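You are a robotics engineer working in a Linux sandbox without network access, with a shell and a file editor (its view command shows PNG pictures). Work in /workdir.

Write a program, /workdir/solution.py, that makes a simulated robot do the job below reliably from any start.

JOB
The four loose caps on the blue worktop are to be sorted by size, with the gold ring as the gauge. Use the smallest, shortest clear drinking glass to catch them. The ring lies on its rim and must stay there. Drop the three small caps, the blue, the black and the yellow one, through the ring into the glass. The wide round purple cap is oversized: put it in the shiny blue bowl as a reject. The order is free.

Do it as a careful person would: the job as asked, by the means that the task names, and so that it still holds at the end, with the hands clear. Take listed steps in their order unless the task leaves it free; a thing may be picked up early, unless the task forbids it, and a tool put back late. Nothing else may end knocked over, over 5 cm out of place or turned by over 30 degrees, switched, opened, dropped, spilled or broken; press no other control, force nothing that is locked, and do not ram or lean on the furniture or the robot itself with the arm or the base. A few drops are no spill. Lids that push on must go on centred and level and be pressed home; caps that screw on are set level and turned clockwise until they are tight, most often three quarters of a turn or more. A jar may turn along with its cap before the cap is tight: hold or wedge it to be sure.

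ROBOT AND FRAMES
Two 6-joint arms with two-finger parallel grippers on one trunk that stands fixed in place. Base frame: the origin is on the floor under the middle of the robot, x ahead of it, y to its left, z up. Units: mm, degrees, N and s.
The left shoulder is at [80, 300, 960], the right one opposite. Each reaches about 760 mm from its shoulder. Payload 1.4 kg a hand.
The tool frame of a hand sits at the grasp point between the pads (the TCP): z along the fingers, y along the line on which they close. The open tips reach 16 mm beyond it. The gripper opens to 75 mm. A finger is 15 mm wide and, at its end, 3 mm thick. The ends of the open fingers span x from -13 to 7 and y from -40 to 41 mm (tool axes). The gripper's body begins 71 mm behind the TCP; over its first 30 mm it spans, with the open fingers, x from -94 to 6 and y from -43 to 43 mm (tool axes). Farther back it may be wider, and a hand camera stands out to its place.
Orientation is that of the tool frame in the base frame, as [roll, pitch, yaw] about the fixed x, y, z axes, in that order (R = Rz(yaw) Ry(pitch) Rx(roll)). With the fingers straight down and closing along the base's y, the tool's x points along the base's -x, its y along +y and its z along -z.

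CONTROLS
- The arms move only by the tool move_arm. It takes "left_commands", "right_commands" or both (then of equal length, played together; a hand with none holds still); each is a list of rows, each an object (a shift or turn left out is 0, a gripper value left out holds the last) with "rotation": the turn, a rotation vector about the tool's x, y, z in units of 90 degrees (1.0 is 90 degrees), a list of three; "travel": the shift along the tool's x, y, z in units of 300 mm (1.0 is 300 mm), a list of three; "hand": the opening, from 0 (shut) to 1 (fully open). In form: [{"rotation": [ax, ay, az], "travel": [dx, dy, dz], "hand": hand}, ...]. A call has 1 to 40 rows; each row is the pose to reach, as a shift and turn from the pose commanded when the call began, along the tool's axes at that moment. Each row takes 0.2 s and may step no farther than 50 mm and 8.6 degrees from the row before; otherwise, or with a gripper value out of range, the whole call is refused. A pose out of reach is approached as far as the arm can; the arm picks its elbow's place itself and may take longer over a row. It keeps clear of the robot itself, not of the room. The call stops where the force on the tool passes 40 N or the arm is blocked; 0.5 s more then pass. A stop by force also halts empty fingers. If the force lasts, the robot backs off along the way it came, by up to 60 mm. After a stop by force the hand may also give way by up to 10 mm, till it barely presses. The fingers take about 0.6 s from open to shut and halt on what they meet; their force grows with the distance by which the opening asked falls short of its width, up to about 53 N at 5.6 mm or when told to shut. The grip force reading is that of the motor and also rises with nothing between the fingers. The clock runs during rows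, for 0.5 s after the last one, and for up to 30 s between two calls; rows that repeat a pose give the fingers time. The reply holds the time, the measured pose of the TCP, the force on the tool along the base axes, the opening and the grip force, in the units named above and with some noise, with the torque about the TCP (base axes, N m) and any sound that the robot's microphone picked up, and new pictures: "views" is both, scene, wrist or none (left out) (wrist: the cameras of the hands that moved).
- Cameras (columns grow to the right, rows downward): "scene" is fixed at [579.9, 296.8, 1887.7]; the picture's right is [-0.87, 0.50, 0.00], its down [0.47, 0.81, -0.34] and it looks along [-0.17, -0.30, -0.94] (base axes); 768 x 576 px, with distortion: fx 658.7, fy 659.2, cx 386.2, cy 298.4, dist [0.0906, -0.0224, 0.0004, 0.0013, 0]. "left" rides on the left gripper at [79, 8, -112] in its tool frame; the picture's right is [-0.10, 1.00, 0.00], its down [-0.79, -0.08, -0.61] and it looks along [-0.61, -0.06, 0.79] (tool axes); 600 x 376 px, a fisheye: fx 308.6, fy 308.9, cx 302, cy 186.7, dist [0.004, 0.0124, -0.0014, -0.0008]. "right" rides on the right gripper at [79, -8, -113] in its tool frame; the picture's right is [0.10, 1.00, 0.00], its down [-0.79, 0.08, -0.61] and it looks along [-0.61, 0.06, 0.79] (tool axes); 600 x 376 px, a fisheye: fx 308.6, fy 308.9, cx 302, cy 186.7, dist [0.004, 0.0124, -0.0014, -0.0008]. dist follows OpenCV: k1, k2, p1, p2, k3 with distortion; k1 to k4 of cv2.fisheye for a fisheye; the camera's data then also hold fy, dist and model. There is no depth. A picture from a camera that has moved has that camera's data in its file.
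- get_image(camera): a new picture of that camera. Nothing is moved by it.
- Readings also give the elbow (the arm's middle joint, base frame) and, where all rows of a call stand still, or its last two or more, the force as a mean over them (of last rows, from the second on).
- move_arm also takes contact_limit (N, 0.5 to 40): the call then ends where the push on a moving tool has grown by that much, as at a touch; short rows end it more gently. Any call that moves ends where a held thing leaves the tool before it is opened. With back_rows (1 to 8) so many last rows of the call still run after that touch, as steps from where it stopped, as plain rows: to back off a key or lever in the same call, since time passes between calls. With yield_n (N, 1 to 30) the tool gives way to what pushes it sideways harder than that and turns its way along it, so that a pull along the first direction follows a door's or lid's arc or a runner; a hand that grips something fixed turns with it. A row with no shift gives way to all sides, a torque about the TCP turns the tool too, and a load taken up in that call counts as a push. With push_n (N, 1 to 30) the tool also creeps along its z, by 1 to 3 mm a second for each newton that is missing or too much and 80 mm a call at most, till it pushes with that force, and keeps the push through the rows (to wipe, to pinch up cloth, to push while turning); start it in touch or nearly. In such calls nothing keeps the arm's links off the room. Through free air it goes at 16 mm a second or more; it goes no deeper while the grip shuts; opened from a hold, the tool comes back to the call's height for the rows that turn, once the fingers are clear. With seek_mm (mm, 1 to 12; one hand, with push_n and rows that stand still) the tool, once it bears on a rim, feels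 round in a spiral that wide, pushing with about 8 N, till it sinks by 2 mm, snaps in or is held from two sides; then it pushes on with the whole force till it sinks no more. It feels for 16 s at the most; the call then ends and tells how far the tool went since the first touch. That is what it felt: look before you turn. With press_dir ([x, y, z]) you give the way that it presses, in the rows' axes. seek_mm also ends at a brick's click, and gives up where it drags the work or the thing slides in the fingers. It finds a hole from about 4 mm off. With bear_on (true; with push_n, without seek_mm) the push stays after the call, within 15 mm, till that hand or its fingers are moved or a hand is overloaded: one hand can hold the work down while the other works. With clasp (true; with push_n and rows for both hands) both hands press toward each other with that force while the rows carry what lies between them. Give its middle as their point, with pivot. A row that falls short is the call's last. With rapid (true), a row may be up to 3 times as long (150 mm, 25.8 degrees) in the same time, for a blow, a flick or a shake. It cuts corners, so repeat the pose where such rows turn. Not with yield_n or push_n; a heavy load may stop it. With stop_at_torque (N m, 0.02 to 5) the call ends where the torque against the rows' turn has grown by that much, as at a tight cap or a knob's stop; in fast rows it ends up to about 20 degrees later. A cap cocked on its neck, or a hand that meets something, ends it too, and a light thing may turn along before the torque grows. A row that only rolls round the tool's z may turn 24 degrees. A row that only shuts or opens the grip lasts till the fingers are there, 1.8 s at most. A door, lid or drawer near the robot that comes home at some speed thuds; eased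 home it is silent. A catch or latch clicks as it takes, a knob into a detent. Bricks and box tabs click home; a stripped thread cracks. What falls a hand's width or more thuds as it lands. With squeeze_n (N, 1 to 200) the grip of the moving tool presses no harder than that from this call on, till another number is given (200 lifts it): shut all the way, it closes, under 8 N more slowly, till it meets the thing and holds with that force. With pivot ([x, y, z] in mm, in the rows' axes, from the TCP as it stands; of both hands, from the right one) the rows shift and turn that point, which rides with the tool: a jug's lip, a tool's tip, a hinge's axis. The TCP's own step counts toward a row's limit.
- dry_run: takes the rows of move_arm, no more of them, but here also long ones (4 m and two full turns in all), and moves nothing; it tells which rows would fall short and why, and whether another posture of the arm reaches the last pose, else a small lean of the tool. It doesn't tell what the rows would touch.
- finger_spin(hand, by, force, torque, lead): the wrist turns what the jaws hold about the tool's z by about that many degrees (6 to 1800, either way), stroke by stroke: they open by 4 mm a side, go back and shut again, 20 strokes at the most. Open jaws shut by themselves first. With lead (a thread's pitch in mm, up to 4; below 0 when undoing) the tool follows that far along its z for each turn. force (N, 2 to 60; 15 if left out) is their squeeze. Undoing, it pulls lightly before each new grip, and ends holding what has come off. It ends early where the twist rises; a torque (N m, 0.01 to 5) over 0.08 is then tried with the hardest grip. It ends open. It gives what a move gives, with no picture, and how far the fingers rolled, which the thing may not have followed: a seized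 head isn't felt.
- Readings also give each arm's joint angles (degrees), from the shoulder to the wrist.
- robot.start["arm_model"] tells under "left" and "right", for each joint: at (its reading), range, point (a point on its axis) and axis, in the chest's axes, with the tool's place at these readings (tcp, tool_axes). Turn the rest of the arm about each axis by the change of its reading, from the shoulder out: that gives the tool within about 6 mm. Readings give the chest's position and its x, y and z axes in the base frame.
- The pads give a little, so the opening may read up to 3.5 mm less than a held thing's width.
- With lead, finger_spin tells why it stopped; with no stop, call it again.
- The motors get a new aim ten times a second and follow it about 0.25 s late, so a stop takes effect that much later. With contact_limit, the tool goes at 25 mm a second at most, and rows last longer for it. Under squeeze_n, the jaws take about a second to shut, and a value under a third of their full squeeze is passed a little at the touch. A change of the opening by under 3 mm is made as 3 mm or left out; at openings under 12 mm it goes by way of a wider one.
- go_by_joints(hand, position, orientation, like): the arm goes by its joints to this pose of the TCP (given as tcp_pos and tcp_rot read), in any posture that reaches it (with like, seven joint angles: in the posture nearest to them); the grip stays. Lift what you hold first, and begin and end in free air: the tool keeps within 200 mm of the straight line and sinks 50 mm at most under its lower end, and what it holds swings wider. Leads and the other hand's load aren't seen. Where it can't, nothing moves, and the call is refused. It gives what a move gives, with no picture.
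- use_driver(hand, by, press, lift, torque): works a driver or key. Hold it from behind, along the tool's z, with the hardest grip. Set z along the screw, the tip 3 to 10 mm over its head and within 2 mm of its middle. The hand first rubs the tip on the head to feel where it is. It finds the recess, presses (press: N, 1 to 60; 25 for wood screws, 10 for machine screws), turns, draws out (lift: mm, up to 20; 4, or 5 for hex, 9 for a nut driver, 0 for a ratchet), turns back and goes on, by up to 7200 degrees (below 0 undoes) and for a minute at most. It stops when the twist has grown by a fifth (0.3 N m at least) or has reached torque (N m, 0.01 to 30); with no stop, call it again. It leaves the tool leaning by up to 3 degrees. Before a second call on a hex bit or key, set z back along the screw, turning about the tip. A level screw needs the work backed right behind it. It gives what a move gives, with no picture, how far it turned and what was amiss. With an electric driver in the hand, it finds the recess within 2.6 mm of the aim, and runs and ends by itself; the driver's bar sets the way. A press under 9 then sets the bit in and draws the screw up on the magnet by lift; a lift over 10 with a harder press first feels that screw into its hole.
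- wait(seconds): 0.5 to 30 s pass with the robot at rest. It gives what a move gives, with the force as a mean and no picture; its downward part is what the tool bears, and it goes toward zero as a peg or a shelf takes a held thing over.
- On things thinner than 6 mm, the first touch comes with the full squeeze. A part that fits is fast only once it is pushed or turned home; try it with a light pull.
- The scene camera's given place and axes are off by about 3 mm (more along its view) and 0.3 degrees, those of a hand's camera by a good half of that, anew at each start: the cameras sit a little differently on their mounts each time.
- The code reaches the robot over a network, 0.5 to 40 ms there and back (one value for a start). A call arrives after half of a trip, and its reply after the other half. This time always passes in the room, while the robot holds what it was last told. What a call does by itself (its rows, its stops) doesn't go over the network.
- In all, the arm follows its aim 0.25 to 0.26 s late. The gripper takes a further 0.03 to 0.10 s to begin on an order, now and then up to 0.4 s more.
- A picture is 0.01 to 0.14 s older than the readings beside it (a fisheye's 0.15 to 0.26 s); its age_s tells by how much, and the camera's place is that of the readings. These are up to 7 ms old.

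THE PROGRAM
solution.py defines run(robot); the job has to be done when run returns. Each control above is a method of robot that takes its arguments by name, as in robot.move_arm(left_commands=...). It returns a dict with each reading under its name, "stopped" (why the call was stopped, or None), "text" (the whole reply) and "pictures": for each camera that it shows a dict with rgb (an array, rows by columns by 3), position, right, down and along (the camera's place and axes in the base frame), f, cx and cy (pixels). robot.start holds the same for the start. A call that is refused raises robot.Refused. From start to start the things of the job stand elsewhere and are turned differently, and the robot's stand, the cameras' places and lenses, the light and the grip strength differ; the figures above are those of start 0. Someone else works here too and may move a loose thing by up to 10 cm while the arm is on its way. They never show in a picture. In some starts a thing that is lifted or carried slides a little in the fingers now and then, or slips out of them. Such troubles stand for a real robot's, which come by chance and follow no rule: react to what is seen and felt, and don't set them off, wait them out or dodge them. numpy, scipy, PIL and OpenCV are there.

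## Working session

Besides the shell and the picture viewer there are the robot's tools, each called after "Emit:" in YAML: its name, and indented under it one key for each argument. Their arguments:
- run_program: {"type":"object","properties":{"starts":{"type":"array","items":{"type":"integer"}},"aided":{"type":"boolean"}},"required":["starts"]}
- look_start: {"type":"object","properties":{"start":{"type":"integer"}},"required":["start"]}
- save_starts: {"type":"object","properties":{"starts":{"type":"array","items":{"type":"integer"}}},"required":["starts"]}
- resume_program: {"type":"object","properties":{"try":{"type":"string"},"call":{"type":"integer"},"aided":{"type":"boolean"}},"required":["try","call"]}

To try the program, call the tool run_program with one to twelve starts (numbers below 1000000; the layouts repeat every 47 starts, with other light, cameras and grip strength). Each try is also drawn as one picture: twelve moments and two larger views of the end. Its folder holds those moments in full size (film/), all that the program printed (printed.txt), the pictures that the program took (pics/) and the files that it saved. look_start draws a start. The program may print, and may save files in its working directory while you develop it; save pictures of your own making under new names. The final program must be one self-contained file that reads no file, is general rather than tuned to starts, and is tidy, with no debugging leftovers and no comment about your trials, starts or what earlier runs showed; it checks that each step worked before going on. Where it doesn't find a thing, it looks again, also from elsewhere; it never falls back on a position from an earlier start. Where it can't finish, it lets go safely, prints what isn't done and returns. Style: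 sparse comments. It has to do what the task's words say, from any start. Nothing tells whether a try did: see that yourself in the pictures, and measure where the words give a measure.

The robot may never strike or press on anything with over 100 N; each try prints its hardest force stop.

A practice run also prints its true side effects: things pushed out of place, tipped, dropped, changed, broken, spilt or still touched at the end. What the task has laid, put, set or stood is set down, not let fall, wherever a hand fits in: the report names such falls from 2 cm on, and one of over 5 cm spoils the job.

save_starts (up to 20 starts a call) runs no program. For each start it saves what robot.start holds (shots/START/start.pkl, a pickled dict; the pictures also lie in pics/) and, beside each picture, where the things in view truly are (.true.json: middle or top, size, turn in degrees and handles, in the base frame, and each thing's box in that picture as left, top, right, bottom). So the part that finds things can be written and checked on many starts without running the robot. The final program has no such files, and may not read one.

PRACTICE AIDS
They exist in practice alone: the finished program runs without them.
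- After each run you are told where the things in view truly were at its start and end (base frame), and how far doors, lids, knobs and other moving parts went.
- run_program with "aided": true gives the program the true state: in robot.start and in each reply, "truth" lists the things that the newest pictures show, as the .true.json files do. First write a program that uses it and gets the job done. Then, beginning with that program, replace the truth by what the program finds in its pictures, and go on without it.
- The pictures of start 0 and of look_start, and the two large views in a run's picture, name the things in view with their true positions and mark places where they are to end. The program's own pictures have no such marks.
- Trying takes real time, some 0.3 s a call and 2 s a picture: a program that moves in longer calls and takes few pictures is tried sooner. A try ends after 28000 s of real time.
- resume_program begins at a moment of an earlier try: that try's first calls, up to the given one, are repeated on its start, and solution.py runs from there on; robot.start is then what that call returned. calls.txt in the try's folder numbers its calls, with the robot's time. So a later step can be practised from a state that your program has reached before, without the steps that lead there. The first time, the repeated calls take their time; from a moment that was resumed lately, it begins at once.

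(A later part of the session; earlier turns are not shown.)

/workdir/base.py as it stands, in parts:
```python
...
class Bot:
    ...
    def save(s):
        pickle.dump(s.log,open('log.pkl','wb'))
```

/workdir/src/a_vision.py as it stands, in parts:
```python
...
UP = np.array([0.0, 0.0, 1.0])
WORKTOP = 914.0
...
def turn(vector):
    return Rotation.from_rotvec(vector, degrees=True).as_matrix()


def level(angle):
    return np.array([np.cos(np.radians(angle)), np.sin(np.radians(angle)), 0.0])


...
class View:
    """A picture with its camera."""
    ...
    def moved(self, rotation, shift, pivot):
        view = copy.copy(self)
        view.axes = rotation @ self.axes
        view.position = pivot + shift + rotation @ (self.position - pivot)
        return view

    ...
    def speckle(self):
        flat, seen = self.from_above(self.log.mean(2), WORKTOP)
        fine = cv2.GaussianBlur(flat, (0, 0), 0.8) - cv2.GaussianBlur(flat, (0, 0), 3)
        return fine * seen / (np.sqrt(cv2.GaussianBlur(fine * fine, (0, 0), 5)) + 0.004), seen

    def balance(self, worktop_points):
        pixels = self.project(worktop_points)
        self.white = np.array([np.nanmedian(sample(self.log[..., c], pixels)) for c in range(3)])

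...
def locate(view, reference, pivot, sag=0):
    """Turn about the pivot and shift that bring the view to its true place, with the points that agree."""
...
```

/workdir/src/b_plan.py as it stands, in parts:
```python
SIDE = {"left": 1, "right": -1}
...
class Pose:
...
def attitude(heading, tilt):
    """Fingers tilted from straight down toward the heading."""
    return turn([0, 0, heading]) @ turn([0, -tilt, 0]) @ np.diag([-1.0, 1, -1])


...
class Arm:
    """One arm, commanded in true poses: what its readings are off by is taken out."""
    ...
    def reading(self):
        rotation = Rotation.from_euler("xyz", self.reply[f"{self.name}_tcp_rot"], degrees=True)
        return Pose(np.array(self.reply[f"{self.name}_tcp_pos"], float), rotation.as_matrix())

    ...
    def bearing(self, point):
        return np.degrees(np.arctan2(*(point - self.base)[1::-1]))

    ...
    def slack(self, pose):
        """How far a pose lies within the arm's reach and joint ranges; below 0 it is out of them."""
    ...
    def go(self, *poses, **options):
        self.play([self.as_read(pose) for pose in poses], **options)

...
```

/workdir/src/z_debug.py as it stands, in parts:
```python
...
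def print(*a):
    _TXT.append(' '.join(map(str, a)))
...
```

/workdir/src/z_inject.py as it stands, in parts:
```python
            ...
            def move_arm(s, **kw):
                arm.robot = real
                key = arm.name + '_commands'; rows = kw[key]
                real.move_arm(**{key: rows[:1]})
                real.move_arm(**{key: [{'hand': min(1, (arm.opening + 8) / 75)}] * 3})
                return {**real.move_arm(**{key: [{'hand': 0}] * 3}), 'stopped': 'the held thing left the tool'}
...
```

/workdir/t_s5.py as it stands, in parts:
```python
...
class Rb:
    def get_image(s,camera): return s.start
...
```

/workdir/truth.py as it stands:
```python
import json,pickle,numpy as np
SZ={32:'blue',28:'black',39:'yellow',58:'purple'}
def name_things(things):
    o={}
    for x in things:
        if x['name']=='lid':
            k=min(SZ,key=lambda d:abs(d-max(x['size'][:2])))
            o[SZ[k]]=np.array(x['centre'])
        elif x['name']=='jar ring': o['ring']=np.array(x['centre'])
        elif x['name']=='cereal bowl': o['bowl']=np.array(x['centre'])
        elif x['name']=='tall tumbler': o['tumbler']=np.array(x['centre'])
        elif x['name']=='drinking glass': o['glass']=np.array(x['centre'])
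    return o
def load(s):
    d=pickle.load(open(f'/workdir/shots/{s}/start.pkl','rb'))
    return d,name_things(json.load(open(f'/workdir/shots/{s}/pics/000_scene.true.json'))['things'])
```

```bash
cd /workdir && cat > t_elb.py <<'E'
import glob,pickle,numpy as np,sys
rows=[]
for f in sorted(sum((glob.glob(f'runs/{a}*/log.pkl') for a in sys.argv[1:]),[])):
    L=pickle.load(open(f,'rb')); s=int(f.split('start')[1].split('/')[0])
    out=[]
    for h in('left','right'):
        m=[x for x in L['moves'] if x[0]==h]
        if not m: continue
        e=np.array([x[5][3] for x in m]); F=np.array([np.linalg.norm(x[6]) for x in m]); i=e.argmin()
        out.append(f'{h} elbow min {e[i]:.0f} at {m[i][3].round()} F {F[i]:.0f} maxF {F.max():.0f}')
        for x in m: rows.append((x[5][3],np.linalg.norm(x[6])))
    if min(x[5][3] for x in L['moves'])<50: print(f.split('/')[1],'L',s%47,' | '.join(out))
rows=np.array(rows)
for a,b in((0,25),(25,30),(30,35),(35,40),(40,45),(45,50),(50,60),(60,80),(80,140)):
    k=(rows[:,0]>=a)&(rows[:,0]<b)
    if k.any(): print(a,b,k.sum(),np.percentile(rows[k,1],[50,90,100]).round())
E
python3 t_elb.py 014 018 020 025 028; python3 t_plan.py 3 4 13 14 19 23 25 26 30 35
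```

```text
014_start141 L 0 left elbow min 42 at [ 512.  226. 1085.] F 3 maxF 7 | right elbow min 40 at [ 514.  -48. 1083.] F 9 maxF 15
014_start164 L 23 left elbow min 13 at [ 700.  116. 1012.] F 1 maxF 17 | right elbow min 32 at [ 625.  -60. 1060.] F 3 maxF 13
014_start165 L 24 left elbow min 53 at [ 497.  226. 1091.] F 4 maxF 6 | right elbow min 50 at [ 458. -214. 1098.] F 4 maxF 8
014_start166 L 25 left elbow min 22 at [ 657.  216. 1084.] F 24 maxF 24 | right elbow min 32 at [ 599.  -16. 1050.] F 5 maxF 15
014_start167 L 26 left elbow min 26 at [ 728.  137. 1003.] F 8 maxF 14 | right elbow min 34 at [ 464. -104. 1110.] F 2 maxF 14
014_start168 L 27 left elbow min 45 at [ 512.  260. 1083.] F 7 maxF 7 | right elbow min 35 at [ 559.   -6. 1046.] F 7 maxF 15
014_start169 L 28 left elbow min 42 at [ 538.  254. 1090.] F 8 maxF 9 | right elbow min 37 at [ 550.  -21. 1052.] F 7 maxF 16
014_start170 L 29 left elbow min 40 at [ 435.   96. 1095.] F 2 maxF 8 | right elbow min 31 at [ 496. -134. 1110.] F 7 maxF 15
014_start172 L 31 left elbow min 48 at [ 522.  268. 1084.] F 5 maxF 7 | right elbow min 33 at [ 610. -149. 1086.] F 10 maxF 13
014_start173 L 32 left elbow min 52 at [ 501.  206. 1071.] F 8 maxF 8 | right elbow min 30 at [ 533. -112. 1070.] F 11 maxF 11
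018_start763066 L 21 left elbow min 44 at [ 645.  193. 1071.] F 3 maxF 6 | right elbow min 33 at [ 485. -148. 1104.] F 10 maxF 13
018_start790053 L 30 left elbow min 26 at [749. 104. 992.] F 3 maxF 7 | right elbow min 31 at [ 672. -203.  992.] F 3 maxF 14
018_start805051 L 35 left elbow min 30 at [ 670.  143. 1061.] F 1 maxF 7 | right elbow min 41 at [ 485. -186. 1103.] F 8 maxF 9
018_start811069 L 37 left elbow min 42 at [ 471.   27. 1073.] F 5 maxF 7 | right elbow min 52 at [ 436. -120. 1090.] F 1 maxF 7
018_start814078 L 38 left elbow min 36 at [ 542.  317. 1077.] F 2 maxF 7 | right elbow min 33 at [ 479.  -35. 1101.] F 4 maxF 16
018_start820049 L 40 left elbow min 40 at [ 517.  270. 1082.] F 6 maxF 6 | right elbow min 34 at [ 566.  -99. 1088.] F 10 maxF 10
018_start826067 L 42 left elbow min 41 at [ 533.  236. 1096.] F 1 maxF 12 | right elbow min 38 at [ 514. -211. 1106.] F 11 maxF 16
018_start835047 L 45 left elbow min 48 at [ 510.  228. 1066.] F 1 maxF 6 | right elbow min 40 at [ 423.  -72. 1095.] F 1 maxF 11
020_start34 L 34 left elbow min 34 at [ 556.  260. 1094.] F 7 maxF 8 | right elbow min 39 at [ 568. -149. 1073.] F 5 maxF 11
020_start36 L 36 left elbow min 41 at [ 483.  250. 1089.] F 6 maxF 7 | right elbow min 34 at [ 486. -189. 1095.] F 5 maxF 13
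020_start40 L 40 left elbow min 33 at [ 554.  383. 1098.] F 3 maxF 9 | right elbow min 35 at [ 478.  -25. 1092.] F 5 maxF 13
025_start2358 L 8 left elbow min 56 at [ 468.  192. 1079.] F 7 maxF 7 | right elbow min 36 at [ 568. -209. 1076.] F 8 maxF 9
025_start2359 L 9 left elbow min 36 at [ 517.  217. 1083.] F 6 maxF 10 | right elbow min 31 at [ 574.   -5. 1074.] F 5 maxF 16
025_start2371 L 21 left elbow min 46 at [ 643.  194. 1070.] F 3 maxF 8 | right elbow min 34 at [ 485. -151. 1101.] F 10 maxF 14
025_start2380 L 30 left elbow min 28 at [738. 108. 975.] F 7 maxF 8 | right elbow min 38 at [ 666. -197. 1071.] F 12 maxF 12
025_start2387 L 37 left elbow min 39 at [ 475.   27. 1075.] F 7 maxF 7 | right elbow min 53 at [ 434. -126. 1092.] F 2 maxF 8
025_start2389 L 39 left elbow min 35 at [ 537.  238. 1071.] F 7 maxF 12 | right elbow min 37 at [ 622. -147. 1058.] F 4 maxF 8
025_start2390 L 40 left elbow min 43 at [ 512.  270. 1083.] F 3 maxF 11 | right elbow min 37 at [ 476.  -26. 1091.] F 7 maxF 8
025_start2391 L 41 left elbow min 34 at [ 506.  167. 1098.] F 1 maxF 11 | right elbow min 38 at [ 446.  -79. 1104.] F 4 maxF 9
025_start2393 L 43 left elbow min 36 at [ 502.  244. 1103.] F 7 maxF 8 | right elbow min 39 at [ 537.  -24. 1075.] F 7 maxF 8
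025_start2394 L 44 left elbow min 37 at [ 527.  182. 1103.] F 3 maxF 9 | right elbow min 32 at [ 574.  -53. 1087.] F 10 maxF 10
025_start2395 L 45 left elbow min 47 at [ 514.  231. 1063.] F 1 maxF 5 | right elbow min 42 at [ 621. -144. 1063.] F 2 maxF 8
025_start2396 L 46 left elbow min 41 at [ 533.  241. 1078.] F 6 maxF 8 | right elbow min 39 at [ 619.  -96. 1072.] F 3 maxF 9
028_start9413 L 13 left elbow min 33 at [ 652.  133. 1086.] F 4 maxF 14 | right elbow min 39 at [ 620. -146. 1060.] F 1 maxF 10
0 25 13 [ 7. 11. 24.]
25 30 22 [ 4.  9. 11.]
30 35 58 [ 5. 10. 15.]
35 40 161 [ 7. 11. 17.]
40 45 245 [ 6.  9. 16.]
45 50 300 [ 5.  8. 16.]
50 60 401 [ 5.  8. 13.]
60 80 525 [ 3.  6. 13.]
80 140 1112 [3. 5. 9.]
3 [purple 47>53 slack 6 short 0 fall 8]  0.7
4 [yellow 44>46 slack 22 short 0 fall 0] [purple 50>56 slack 7 short 0 fall 8] purple tilt 50 swing -24 open 75 rooms 20,62,44,67 fall 8;  0.7
13 [purple 47>50 slack 8 short 0 fall 3]  0.5
14 [yellow 44>50 slack 23 short 0 fall 0] blue tilt 50 swing 32 open 52.0 rooms 20,57,34,126 fall 0; [purple 47>50 slack 7 short 0 fall 3]  0.8
19 [yellow 44>58 slack 27 short 0 fall 0] blue tilt 47 swing 24 open 52.0 rooms 18,58,34,117 fall 0; [purple 47>50 slack 7 short 0 fall 3]  0.7
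23 [yellow 44>56 slack 20 short 0 fall 0] [purple 47>50 slack 9 short 0 fall 3]  0.6
25 [yellow 44>56 slack 25 short 0 fall 0] blue tilt 50 swing 24 open 52.0 rooms 20,57,35,127 fall 0; [purple 47>50 slack 10 short 0 fall 3]  0.7
26 [yellow 44>48 slack 30 short 0 fall 0] [purple 53>59 slack 7 short 0 fall 12] purple tilt 53 swing 0 open 75 rooms 18,52,46,130 fall 12;  0.6
30 [yellow 44>54 slack 24 short 0 fall 0] [purple 53>65 slack 8 short 7 fall 19] purple tilt 53 swing 0 open 75 rooms 71,102,66,128 fall 19;  0.5
35 [purple 50>53 slack 7 short 0 fall 7]  0.7
```

```bash
cd /workdir && grep -n "purple" -n runs/028_start9413/log.txt | head; sed -n '/grasp purple/,$p' runs/028_start9413/log.txt | cut -c1-200; python3 - <<'E'
import pickle,numpy as np
np.set_printoptions(precision=1,suppress=True,linewidth=220)
L=pickle.load(open('runs/028_start9413/log.pkl','rb'))
for m in L['moves']:
    if m[0]=='left' and m[7]>85: print(m[7],'cmd',m[1],'read',m[3],'J',np.array(m[5]),'F',np.array(m[6]))
E
cat runs/029_start9413/printed.txt | cut -c1-400 | head -40
```

```text
4:      TRUE purple [550.0, 90.0, 934.0] 0
14:  detect purple [556.5  92.2 934. ] s=0.99 
96:  grasp purple (47, 80, 30)
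98:  detect purple [556.8  92.  934. ] s=1.00 [ 0.3 -0.2  0. ]
99:  grasp purple (47, 80, 30)
101:  fit purple [-0.2 -0.1  0. ] s=1.00
105:      TRUE purple [587.0, 145.0, 1053.0] 6
109:      TRUE purple [690.0, 122.0, 1004.0] 7
112:  fit purple [ 0.6 -0.2 -1.5] s=0.50
115:      TRUE purple [696.0, 124.0, 940.0] 0
  grasp purple (47, 80, 30)
pic 22 call 81 left  n=534 off [ 4.3  7.6 -8.3] at [ 435.  151. 1088.] tilt 23 w 75.0
  detect purple [556.8  92.  934. ] s=1.00 [ 0.3 -0.2  0. ]
  grasp purple (47, 80, 30)
pic 23 call 83 left  n=312 off [  6.6   7.1 -17.4] at [533. 103. 990.] tilt 46 w 75.0
  fit purple [-0.2 -0.1  0. ] s=1.00
  settled [-0.7  0.  -0. ] call 85
  settled [-1.4  0.3 -0.2] call 86
  closed 56.8 22.5
      TRUE purple [587.0, 145.0, 1053.0] 6
pic 24 call 91 left  n=396 off [  2.    3.8 -26.4] at [ 584.  148. 1065.] tilt 40 w 56.8
  detect bowl [704.6 122.3 942. ] s=0.93 [-0.1  1.4  0. ]
  plan (50, 16, array([0. , 0. , 0.8]))
      TRUE purple [690.0, 122.0, 1004.0] 7
pic 25 call 93 left  n=242 off [  5.3   2.6 -19.5] at [ 686.  125. 1018.] tilt 54 w 56.8
  fit bowl [-0.2 -0.1 -0.1] s=0.70
  fit purple [ 0.6 -0.2 -1.5] s=0.50
  settled [-0.3  1.1 -4.1] call 96
  settled [-0.7 -0.7 -1.7] call 100
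      TRUE purple [696.0, 124.0, 940.0] 0
pic 26 call 104 left  n=481 off [  5.1   4.7 -13.2] at [ 532.  172. 1101.] tilt 38 w 69.7
  inside purple 0.9
pic 27 call 107 scene
All four caps are sorted.
86 cmd [542.3  87.8 962.9] read [540.4  88.6 965.2] J [23.7 22.2  0.  93.7 13.3 90.4  2.5] F [-3.4  0.6  0.5]
87 cmd [542.3  87.8 962.9] read [540.8  88.5 965.5] J [23.7 22.2  0.  93.6 13.2 90.6  2.7] F [-2.3  0.9 -0.1]
88 cmd [ 523.6   96.1 1020.4] read [ 524.1   95.8 1010.8] J [23.8 17.3  0.  89.6 22.9 90.7  2.6] F [ 0.4 -0.6 -3.8]
89 cmd [ 523.6   96.1 1092.4] read [ 522.4   96.7 1098. ] J [23.7 17.5  0.  70.4 39.9 90.6  2.5] F [-4.8  1.6 -3. ]
90 cmd [ 582.5  145.9 1092.4] read [ 582.3  144.1 1091.8] J [16.5 37.8  0.  37.2 59.  90.3  2.3] F [-8.8  2.6 -6.8]
92 cmd [ 684.1  123.5 1032.3] read [ 680.4  122.8 1037.2] J [15.8 49.9  0.  37.6 34.3 90.1  1.8] F [-6.2  1.7 -0.9]
94 cmd [689.6 124.  991.8] read [687.7 122.4 995.5] J [15.7 54.8  0.  35.8 34.6 90.1  1.9] F [-12.7   3.9  -3.6]
95 cmd [687.8 124.9 986.6] read [686.6 122.9 975.2] J [15.7 55.2  0.  38.6 33.1 90.   1.9] F [ 4.6 -1.   1.2]
96 cmd [687.  125.3 998.8] read [685.6 124.4 985.4] J [15.7 53.1  0.  41.  31.4 90.6  1.8] F [-0.3 -0.5 -1.2]
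97 cmd [689.3 123.6 991.6] read [688.8 123.1 990.5] J [15.7 53.1  0.  40.6 30.6 90.6  1.8] F [1.7 0.5 1. ]
98 cmd [688.3 123.2 980.1] read [688.1 122.9 981.9] J [15.7 53.4  0.  41.7 30.  90.5  1.8] F [ 3.6 -1.8  1.2]
99 cmd [688.  123.1 975.9] read [687.3 122.6 982.5] J [15.7 53.4  0.  41.3 30.6 89.9  1.8] F [-8.3  1.2 -2.5]
100 cmd [688.5 123.2 971.2] read [687.1 122.  975.3] J [15.8 54.2  0.  41.1 30.8 90.3  2. ] F [-11.2   4.3  -1.4]
101 cmd [688.5 123.2 971.2] read [687.8 122.7 977.1] J [15.7 54.3  0.  40.4 31.2 90.2  2. ] F [-9.2  2.4 -2.6]
102 cmd [ 650.   133.3 1094.5] read [ 652.1  132.6 1086.2] J [15.7 45.3  0.  33.4 43.8 90.2  1.9] F [-2.1  0.8 -3.2]
103 cmd [ 525.8  167.6 1114.5] read [ 526.5  167.7 1113.9] J [15.8 26.2  0.  48.  63.6 90.2  1.8] F [ 5.  -0.6  2.5]
105 cmd [ 294.9  325.3 1108.2] read [ 297.5  324.9 1110.1] J [ -8.9 -26.1   0.   99.6  67.6  84.4  -5.7] F [ 1.9 -1.7  4.2]
start stopped in row 2 (left hand): the force on the tool passed its limit at 40 N (the readings are from after the stop); the commanded pose is now the measured one [693.3, 119.2, 982.1] [-177.8, 53.2, 167.1] [10.1, -2.7, 2.1] [-0.01, -0.01, 0.01] [15.8, 61.2, 0.0, 25.4, 40.1, 90.1, 1.7]
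wait None [691.1, 119.9, 974.6] [-177.9, 51.9, 167.0] [11.4, -3.4, 2.1] [0.04, 0.14, 0.0] [15.8, 61.7, 0.0, 25.4, 40.9, 90.1, 1.7]
[('lid', [690.0, 123.0, 940.0], 1), ('cereal bowl', [698.0, 120.0, 942.0], 0)]
```

```bash
cd /workdir && head -12 runs/027_start9413/calls.txt && sed -n 1,40p src/a_vision.py && cat > t_span.py <<'E'
import glob,pickle,numpy as np,sys
exec(open('src/a_vision.py').read()+open('src/b_plan.py').read())
def spare(h,p,R):
    base=np.array([60.,300*SIDE[h],960]); w=p+R@[-44.,0,-167]; b=np.degrees(np.arctan2(*(w-base)[1::-1]))
    t=turn([0,0,-b])@R; pitch=np.arctan2(t[0,2],-t[2,2])
    return 516.3-np.hypot(np.linalg.norm((w-base)[:2])-20-74*np.sin(pitch),w[2]-960+74*np.cos(pitch))
rows=[]
for f in sorted(sum((glob.glob(f'runs/{a}*/log.pkl') for a in sys.argv[1:]),[])):
    for m in pickle.load(open(f,'rb'))['moves']:
        rows.append((spare(m[0],m[1],m[2]),spare(m[0],m[3],m[4]),m[5][3],np.linalg.norm(m[6])))
r=np.array(rows); np.set_printoptions(precision=1,suppress=True)
for a,b in((-50,0),(0,2),(2,4),(4,6),(6,8),(8,10),(10,13),(13,16),(16,20),(20,30)):
    k=(r[:,0]>=a)&(r[:,0]<b)
    if k.any(): print('commanded spare',a,b,'n',k.sum(),'read spare',np.percentile(r[k,1],[0,50,100]),'elbow',np.percentile(r[k,2],[0,50,100]),'F max',r[k,3].max().round())
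E
python3 t_span.py 014 018 020 025 028
```

```text
1 3.2 s move_arm
2 4.7 s move_arm
3 5.4 s go_by_joints
4 8.5 s move_arm
5 10.0 s move_arm
6 10.8 s go_by_joints
7 10.8 s get_image
8 13.6 s move_arm
9 13.6 s get_image
10 18.8 s move_arm
11 18.8 s get_image
12 21.9 s move_arm
"""Drop the three small caps through the gold ring into the glass; put the purple cap in the bowl.

The scene camera finds the things. A hand finds its own true pose by matching the worktop's speckle
in its camera with the scene picture, and checks each target itself before it grips or lets go.
Units are mm and degrees.
"""
import copy
from dataclasses import dataclass, field
from functools import lru_cache
from itertools import product

import cv2
import numpy as np
from scipy.ndimage import map_coordinates, maximum_filter
from scipy.optimize import least_squares
from scipy.spatial.transform import Rotation

UP = np.array([0.0, 0.0, 1.0])
WORKTOP = 914.0
RING_TOP = WORKTOP + 106
AREA = (400.0, -520.0, 440, 1020)  # mapped part of the room: first x, first y, length, width

# Radius, half height, and height of the middle when upright.
SIZES = {
    "ring": (35.5, 8, RING_TOP - 8),
    "bowl": (69.5, 28, WORKTOP + 28),
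    "yellow": (19, 9, WORKTOP + 9),
    "black": (13.5, 9, WORKTOP + 9),
    "blue": (15.5, 9, WORKTOP + 9),
    "purple": (28.4, 20, WORKTOP + 20),
}
GOAL = {"yellow": "ring", "blue": "ring", "black": "ring", "purple": "bowl"}
FLAT = np.eye(3)[:2]


def unit(v):
    return v / np.maximum(np.linalg.norm(v, axis=-1, keepdims=True), 1e-9)


def ramp(x, zero, one):
commanded spare -50 0 n 4 read spare [0.4 1.1 1.7] elbow [13.5 19.8 21.5] F max 7.0
commanded spare 0 2 n 4 read spare [0.5 1.  2. ] elbow [12.6 17.3 21.8] F max 24.0
commanded spare 2 4 n 18 read spare [1.6 3.7 4.9] elbow [21.8 26.4 28.2] F max 11.0
commanded spare 4 6 n 13 read spare [3.7 5.4 7.4] elbow [26.  29.6 32.9] F max 10.0
commanded spare 6 8 n 34 read spare [ 4.9  7.7 10.9] elbow [29.7 33.1 36.9] F max 17.0
commanded spare 8 10 n 48 read spare [ 7.2  9.2 11.4] elbow [32.4 35.5 37.8] F max 15.0
commanded spare 10 13 n 121 read spare [ 8.3 12.  15.3] elbow [33.9 38.3 41.5] F max 14.0
commanded spare 13 16 n 156 read spare [12.1 14.6 19.4] elbow [38.7 41.  45.3] F max 16.0
commanded spare 16 20 n 158 read spare [14.  18.5 22. ] elbow [40.4 44.6 47.4] F max 16.0
commanded spare 20 30 n 431 read spare [18.4 25.2 32.9] elbow [44.6 49.6 55.1] F max 16.0
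```

```bash
cd /workdir && cat src/a_vision.py src/b_plan.py > solution.py && cat >> solution.py <<'E'

def run(robot):
    arm = Arm(robot, "left")
    p = np.array([690., 120, 1100]); h = arm.bearing(p)
    for want in (16, 10, 7, 4, 2, 1):
        tilt = next(t for t in np.arange(30, 90, .1) if arm.slack(Pose(p, attitude(h, t))) > want)
        arm.go(Pose(p, attitude(h, tilt + 6)))
        stops, F, J = 0, [], []
        for k in range(8):
            for pose in (Pose(p, attitude(h, tilt)), Pose(p - 12 * UP, attitude(h, tilt)), Pose(p - 6 * level(h), attitude(h, tilt))):
                try: arm.go(pose, step=4, rest=1)
                except Trouble: stops += 1
                F.append(np.linalg.norm(arm.reply["left_contact_force"])); J.append(arm.reply["left_joint angles"][3])
        print("spare", want, "stops", stops, "of 24; max force at rest", round(max(F)), "elbow", min(J), max(J), "z", arm.reading.position[2])
E
python3 -c "import solution"
```

```text
(no output)
```

Emit:
resume_program:
  try: "027_start9413"
  call: 6

```text
start 9413: the program ran to its end; ended at 211 s after 150 calls; force stops 0; side effects: none; picture: runs/030_start9413/film.png
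truly, at the start (base frame, mm): lid middle [640.0, -140.0, 923.0], turned -180.0 degrees; glass top [524.0, -25.0, 921.0], turned -148.0 degrees; lid middle [560.0, -150.0, 923.0], turned -180.0 degrees; lid middle [590.0, -220.0, 923.0], turned -180.0 degrees; lid middle [550.0, 90.0, 934.0], turned -180.0 degrees; breakfast bowl top [698.0, 120.0, 920.0], turned 88.0 degrees; jar ring middle [524.0, -25.0, 1012.0], turned -148.0 degrees; jar gripper middle [620.0, -452.0, 927.0], turned -120.0 degrees; tall tumbler middle [650.0, -350.0, 994.0], turned -180.0 degrees; blue leaflet middle [680.0, 428.0, 914.0], its own corners [[850.0, 491.0, 914.0], [510.0, 490.0, 914.0], [510.0, 366.0, 914.0], [850.0, 366.0, 914.0]], 100% lying open; drinking glass middle [524.0, -25.0, 959.0], turned -148.0 degrees; cross screwdriver middle [550.0, -610.0, 929.0], turned -96.0 degrees; cereal bowl middle [698.0, 120.0, 942.0], turned 88.0 degrees; stapler arm middle [736.0, 425.0, 957.0], turned to -0.0 degrees (shut 0.0, open 6.0); narrow drawer middle [713.0, -461.0, 764.0], slid to 0.0 (shut 0.0, open 354.0); snack box middle [780.0, -342.0, 934.0], turned 180.0 degrees
truly, at the end (base frame, mm): lid middle [640.0, -140.0, 923.0], turned -180.0 degrees; glass top [524.0, -25.0, 921.0], turned -148.0 degrees; lid middle [560.0, -150.0, 923.0], turned -180.0 degrees; lid middle [590.0, -220.0, 923.0], turned -180.0 degrees; lid middle [550.0, 90.0, 934.0], turned -180.0 degrees; breakfast bowl top [698.0, 120.0, 920.0], turned 88.0 degrees; jar ring middle [524.0, -25.0, 1012.0], turned -148.0 degrees; cereal bowl middle [698.0, 120.0, 942.0], turned 88.0 degrees; candy wrapper middle [785.0, 110.0, 915.0], its own corners [[811.0, 179.0, 914.0], [726.0, 156.0, 914.0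], [757.0, 41.0, 914.0], [843.0, 64.0, 914.0]], 100% lying open; drinking glass middle [524.0, -25.0, 959.0], turned -148.0 degrees; tool battery middle [795.0, 322.0, 943.0], turned -172.0 degrees; glass coffee pot middle [809.0, -99.0, 1006.0], turned -62.0 degrees; trail mix sack middle [943.0, 143.0, 1004.0], turned -150.0 degrees; coffee maker filter lid middle [839.0, -88.0, 1218.0], turned to -0.0 degrees (shut 0.0, open 95.0); pouch of tea bags middle [970.0, 25.0, 1009.0], turned -180.0 degrees; stapler arm middle [736.0, 425.0, 957.0], turned to -0.0 degrees (shut 0.0, open 6.0)
truly, parts that move: stapler arm turns from 0 (shut) to 6 (open) degrees: -0 at the start, -0 to -0 on the way, -0 at the end; narrow drawer slides from 0 (shut) to 354 (open) mm: 0 at the start, 0 to 0 on the way, 0 at the end; wide drawer slides from 0 (shut) to 354 (open) mm: 0 at the start, 0 to 0 on the way, 0 at the end; coffee maker filter lid turns from 0 (shut) to 95 (open) degrees: -0 at the start, -0 to -0 on the way, -0 at the end
spare 16 stops 0 of 24; max force at rest 10 elbow 42.2 47.7 z 1087.5
spare 10 stops 0 of 24; max force at rest 17 elbow 36.6 42.8 z 1088.8
spare 7 stops 0 of 24; max force at rest 17 elbow 33.4 40.4 z 1089.7
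spare 4 stops 0 of 24; max force at rest 15 elbow 28.2 36.8 z 1090.8
spare 2 stops 0 of 24; max force at rest 15 elbow 23.8 34.2 z 1092.1
spare 1 stops 0 of 24; max force at rest 17 elbow 22.6 33.6 z 1088.6
```

```bash
cd /workdir && cat src/a_vision.py src/b_plan.py > solution.py && cat >> solution.py <<'E'

def run(robot):
    def show(tag, r):
        print(tag, r["stopped"] and r["stopped"][:18], r["left_tcp_pos"], r["left_tcp_rot"], "F", r["left_contact_force"], "T", r["left_wrist_torque"], "J", r["left_joint angles"], r["left_grip_width"])
    show("start", robot.start)
    for cam in ("scene", "left"):
        r = robot.get_image(camera=cam)
        print([(t["name"], t["centre"], t.get("tilt")) for t in r["truth"] if t["name"] in ("lid", "cereal bowl")])
    arm = Arm(robot, "left"); arm.reply = r
    R = arm.reading.rotation
    for k in range(4):
        rows = [{"travel": (R.T @ (3 * (i + 1) * UP) / 300).tolist()} for i in range(2)]
        show("up6", robot.move_arm(left_commands=rows + rows[-1:]))
E
python3 -c "import solution"
```

```text
(no output)
```

Emit:
resume_program:
  try: "027_start9413"
  call: 94
  aided: true

```text
start 9413: the program crashed; ended at 164 s after 2 calls; force stops 0; side effects: laundry detergent/cap is still touched; picture: runs/031_start9413/film.png
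truly, at the start (base frame, mm): lid middle [640.0, -140.0, 923.0], turned -180.0 degrees; glass top [524.0, -25.0, 921.0], turned -148.0 degrees; lid middle [560.0, -150.0, 923.0], turned -180.0 degrees; lid middle [590.0, -220.0, 923.0], turned -180.0 degrees; lid middle [550.0, 90.0, 934.0], turned -180.0 degrees; breakfast bowl top [698.0, 120.0, 920.0], turned 88.0 degrees; jar ring middle [524.0, -25.0, 1012.0], turned -148.0 degrees; jar gripper middle [620.0, -452.0, 927.0], turned -120.0 degrees; tall tumbler middle [650.0, -350.0, 994.0], turned -180.0 degrees; blue leaflet middle [680.0, 428.0, 914.0], its own corners [[850.0, 491.0, 914.0], [510.0, 490.0, 914.0], [510.0, 366.0, 914.0], [850.0, 366.0, 914.0]], 100% lying open; drinking glass middle [524.0, -25.0, 959.0], turned -148.0 degrees; cross screwdriver middle [550.0, -610.0, 929.0], turned -96.0 degrees; cereal bowl middle [698.0, 120.0, 942.0], turned 88.0 degrees; stapler arm middle [736.0, 425.0, 957.0], turned to -0.0 degrees (shut 0.0, open 6.0); narrow drawer middle [713.0, -461.0, 764.0], slid to 0.0 (shut 0.0, open 354.0); snack box middle [780.0, -342.0, 934.0], turned 180.0 degrees
truly, at the end (base frame, mm): lid middle [523.0, -28.0, 948.0], turned -165.0 degrees; glass top [524.0, -25.0, 921.0], turned -148.0 degrees; lid middle [523.0, -28.0, 966.0], turned -166.0 degrees; lid middle [525.0, -25.0, 930.0], turned -158.0 degrees; lid middle [687.0, 124.0, 946.0], turned -173.0 degrees; jar ring middle [524.0, -25.0, 1012.0], turned -148.0 degrees; cereal bowl middle [698.0, 120.0, 942.0], turned 88.0 degrees; candy wrapper middle [785.0, 110.0, 915.0], its own corners [[811.0, 179.0, 914.0], [726.0, 156.0, 914.0], [757.0, 41.0, 914.0], [843.0, 64.0, 914.0]], 100% lying open; drinking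 glass middle [524.0, -25.0, 959.0], turned -148.0 degrees; tool battery middle [795.0, 322.0, 943.0], turned -172.0 degrees; glass coffee pot middle [809.0, -99.0, 1006.0], turned -62.0 degrees; trail mix sack middle [943.0, 143.0, 1004.0], turned -150.0 degrees; wide drawer middle [711.0, -69.0, 761.0], slid to 0.0 (shut 0.0, open 354.0); stapler arm middle [736.0, 425.0, 957.0], turned to -0.0 degrees (shut 0.0, open 6.0); blue leaflet middle [680.0, 428.0, 914.0], its own corners [[850.0, 491.0, 914.0], [510.0, 490.0, 914.0], [510.0, 366.0, 914.0], [850.0, 366.0, 914.0]], 100% lying open; pouch of tea bags middle [970.0, 25.0, 1009.0], turned -180.0 degrees
truly, parts that move: stapler arm turns from 0 (shut) to 6 (open) degrees: -0 at the start, -0 to -0 on the way, -0 at the end; narrow drawer slides from 0 (shut) to 354 (open) mm: 0 at the start, 0 to 0 on the way, 0 at the end; coffee maker pod lid turns from 0 (shut) to 95 (open) degrees: -0 at the start, -0 to -0 on the way, -0 at the end; air fryer heat dial turns from 0 (shut) to 270 (open) degrees: 0 at the start, 0 to 0 on the way, 0 at the end; coffee maker filter lid turns from 0 (shut) to 95 (open) degrees: -0 at the start, -0 to -0 on the way, -0 at the end; wide drawer slides from 0 (shut) to 354 (open) mm: 0 at the start, 0 to 0 on the way, 0 at the end
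start None [692.8, 120.1, 998.2] [-177.8, 54.3, 167.1] F [-36.5, 10.2, -10.1] T [0.05, 0.13, 0.04] J [15.8, 61.2, 0.0, 22.5, 42.0, 90.1, 1.7] 56.6
[('lid', [523.0, -28.0, 948.0], 0), ('lid', [523.0, -28.0, 966.0], 0), ('lid', [525.0, -25.0, 930.0], 0), ('lid', [687.0, 124.0, 946.0], 1), ('cereal bowl', [698.0, 120.0, 942.0], 0)]
[('lid', [523.0, -28.0, 948.0], 0), ('lid', [523.0, -28.0, 966.0], 0), ('lid', [525.0, -25.0, 930.0], 0), ('lid', [687.0, 124.0, 946.0], 1), ('cereal bowl', [698.0, 120.0, 942.0], 0)]
Traceback (most recent call last):
  File "solution.py", line 645, in run
    R = arm.reading.rotation
        ^^^^^^^^^^^
  File "solution.py", line 398, in reading
    rotation = Rotation.from_euler("xyz", self.reply[f"{self.name}_tcp_rot"], degrees=True)
                                          ~~~~~~~~~~^^^^^^^^^^^^^^^^^^^^^^^^
KeyError: 'left_tcp_rot'
```

```bash
cd /workdir && ls runs/027_start9413/pics | tr '\n' ' '; echo; ls runs/031_start9413/pics runs/028_start9413/pics | tr '\n' ' '
```

```text
000_left.json 000_left.png 000_right.json 000_right.png 000_scene.json 000_scene.png 009_scene.json 009_scene.png 011_right.json 011_right.png 014_right.json 014_right.png 024_right.json 024_right.png 027_right.json 027_right.png 029_right.json 029_right.png 034_right.json 034_right.png 038_scene.json 038_scene.png 040_right.json 040_right.png 043_right.json 043_right.png 053_right.json 053_right.png 056_right.json 056_right.png 058_right.json 058_right.png 063_right.json 063_right.png 067_scene.json 067_scene.png 069_right.json 069_right.png 072_right.json 072_right.png 084_right.json 084_right.png 087_right.json 087_right.png 089_right.json 089_right.png 094_right.json 094_right.png 098_scene.json 098_scene.png 100_left.json 100_left.png 103_left.json 103_left.png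 113_left.json 113_left.png 116_left.json 116_left.png 130_scene.json 130_scene.png 132_left.json 132_left.png 134_left.json 134_left.png 137_left.json 137_left.png 139_left.json 139_left.png 141_left.json 141_left.png 144_left.json 144_left.png 154_scene.json 154_scene.png 156_left.json 156_left.png 158_left.json 158_left.png 167_left.json 167_left.png 170_left.json 170_left.png 176_left.json 176_left.png 180_scene.json 180_scene.png 
runs/028_start9413/pics: 000_left.json 000_left.png 000_right.json 000_right.png 000_scene.json 000_scene.png 009_scene.json 009_scene.png 011_right.json 011_right.png 014_right.json 014_right.png 024_right.json 024_right.png 027_right.json 027_right.png 029_right.json 029_right.png 034_right.json 034_right.png 038_scene.json 038_scene.png 040_right.json 040_right.png 043_right.json 043_right.png 054_right.json 054_right.png 057_right.json 057_right.png 060_right.json 060_right.png 065_right.json 065_right.png 069_scene.json 069_scene.png 071_right.json 071_right.png 074_right.json 074_right.png 085_right.json 085_right.png 087_right.json 087_right.png 090_right.json 090_right.png 095_right.json 095_right.png 098_scene.json 098_scene.png 100_left.json 100_left.png 103_left.json 103_left.png 112_left.json 112_left.png 115_left.json 115_left.png 127_left.json 127_left.png 131_scene.json 131_scene.png  runs/031_start9413/pics: 120_scene.json 120_scene.png 121_left.json 121_left.png 
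```

```bash
cd /workdir && python3 - <<'E'
from PIL import Image, ImageDraw
import json
fs=['027_start9413/pics/113_left','027_start9413/pics/116_left','031_start9413/pics/121_left','028_start9413/pics/115_left']
W=Image.new('RGB',(1200,752))
for i,f in enumerate(fs):
    im=Image.open(f'runs/{f}.png').convert('RGB').rotate(180); ImageDraw.Draw(im).text((5,5),f,fill=(255,255,0)); W.paste(im,(600*(i%2),376*(i//2)))
    j=json.load(open(f'runs/{f}.json')); j=j.get('camera',j) if isinstance(j.get('camera'),dict) else j; print(f,j.get('position'),j.get('along'))
W.save('v/a.png')
E
```

```text
027_start9413/pics/113_left [451.4, 188.1, 1114.9] [0.9446, -0.3135, -0.0971]
027_start9413/pics/116_left [550.8, 164.5, 1028.7] [0.9461, -0.3115, 0.0886]
031_start9413/pics/121_left [561.0, 162.8, 998.8] [0.9499, -0.3108, 0.0318]
028_start9413/pics/115_left [548.8, 165.5, 1029.2] [0.9454, -0.3093, 0.1022]
```

View /workdir/v/a.png

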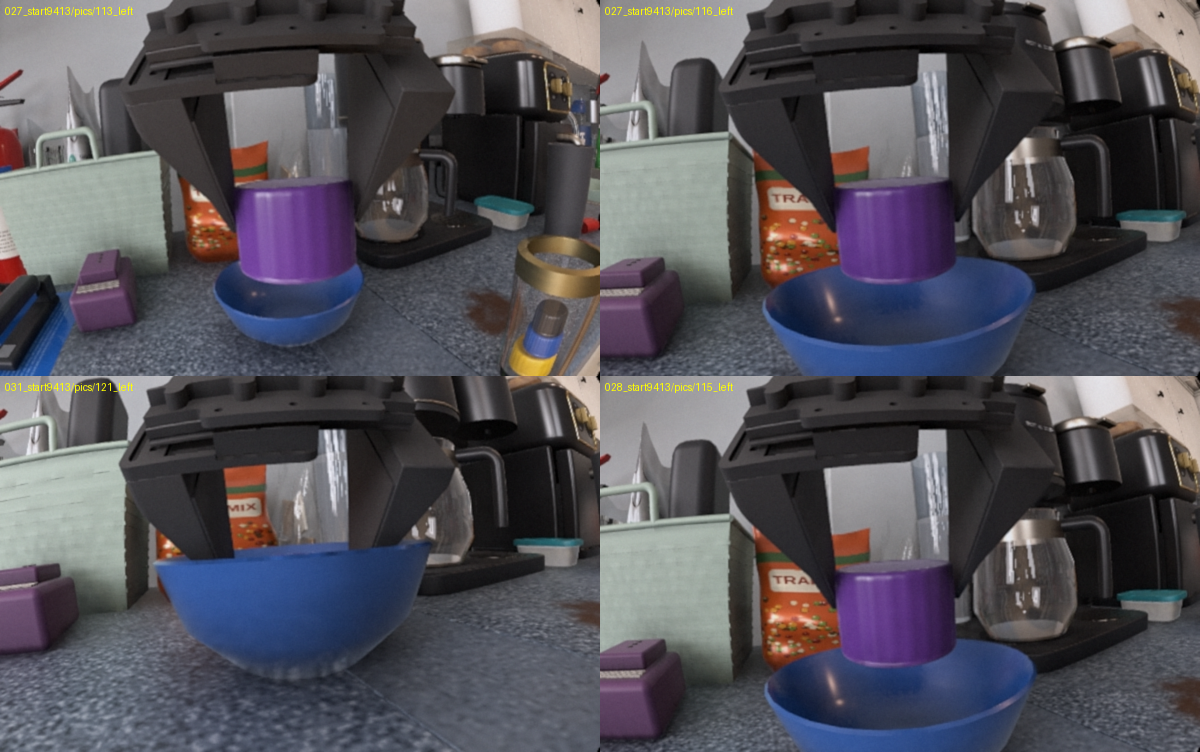

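```bash
cd /workdir && cat > t_9413.py <<'E'
import json
from PIL import Image
exec(open('src/a_vision.py').read()+open('src/b_plan.py').read())
np.set_printoptions(precision=1,suppress=True)
def pic(f):
    j=json.load(open(f'runs/{f}.json')); j=j.get('camera',j) if isinstance(j.get('camera'),dict) else j
    return View({**j,'rgb':np.array(Image.open(f'runs/{f}.png').convert('RGB'))})
v=pic('027_start9413/pics/009_scene'); x,y=np.mgrid[520:760:8,-320:320:8]; v.balance(np.dstack([x,y,np.full(x.shape,WORKTOP)])); ref=v.speckle()[0]
for f in ['027_start9413/pics/113_left','027_start9413/pics/116_left','031_start9413/pics/121_left','028_start9413/pics/115_left']:
    w=pic(f); tcp=w.position+np.array([-79*.1*-1,0,0])*0
    ax=w.axes; A=np.array([[-.10,1,0],[-.79,-.08,-.61],[-.61,-.06,.79]]); U,_,V=np.linalg.svd(ax.T@A); R=U@V; tcp=w.position-R@[79,8,-112]
    for dz,dp in product((-20,-35,-5),(3,6)):
        w2=w.moved(turn(dp*level(-16+90)),np.array([5,3,dz]),tcp); o=locate(w2,ref,tcp+[5,3,dz],0)
        if o:
            rot=Rotation.from_matrix(o[0]@turn(dp*level(74))).as_rotvec(True)
            print(f,'read tcp',tcp,'offset',o[1]+[5,3,dz],'twist',rot,len(o[2])); break
    else: print(f,'none')
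E
python3 t_9413.py
```

```text
027_start9413/pics/113_left read tcp [ 452.3  324.9 1103.2] offset [ 7.1  5.2 -4.6] twist [ 2.8  5.1 -1. ] 383
027_start9413/pics/116_left read tcp [ 552.7  301.1 1042.4] offset [ 7.6  4.8 -4.4] twist [ 2.5  3.8 -1. ] 248
031_start9413/pics/121_left read tcp [ 563.3  299.9 1004.7] offset [ -4.5   8.5 -17.6] twist [ 2.9  5.9 -1. ] 72
028_start9413/pics/115_left read tcp [ 551.   301.9 1044.8] offset [ 9.4  4.  -3.3] twist [ 2.5  3.8 -1. ] 241
```

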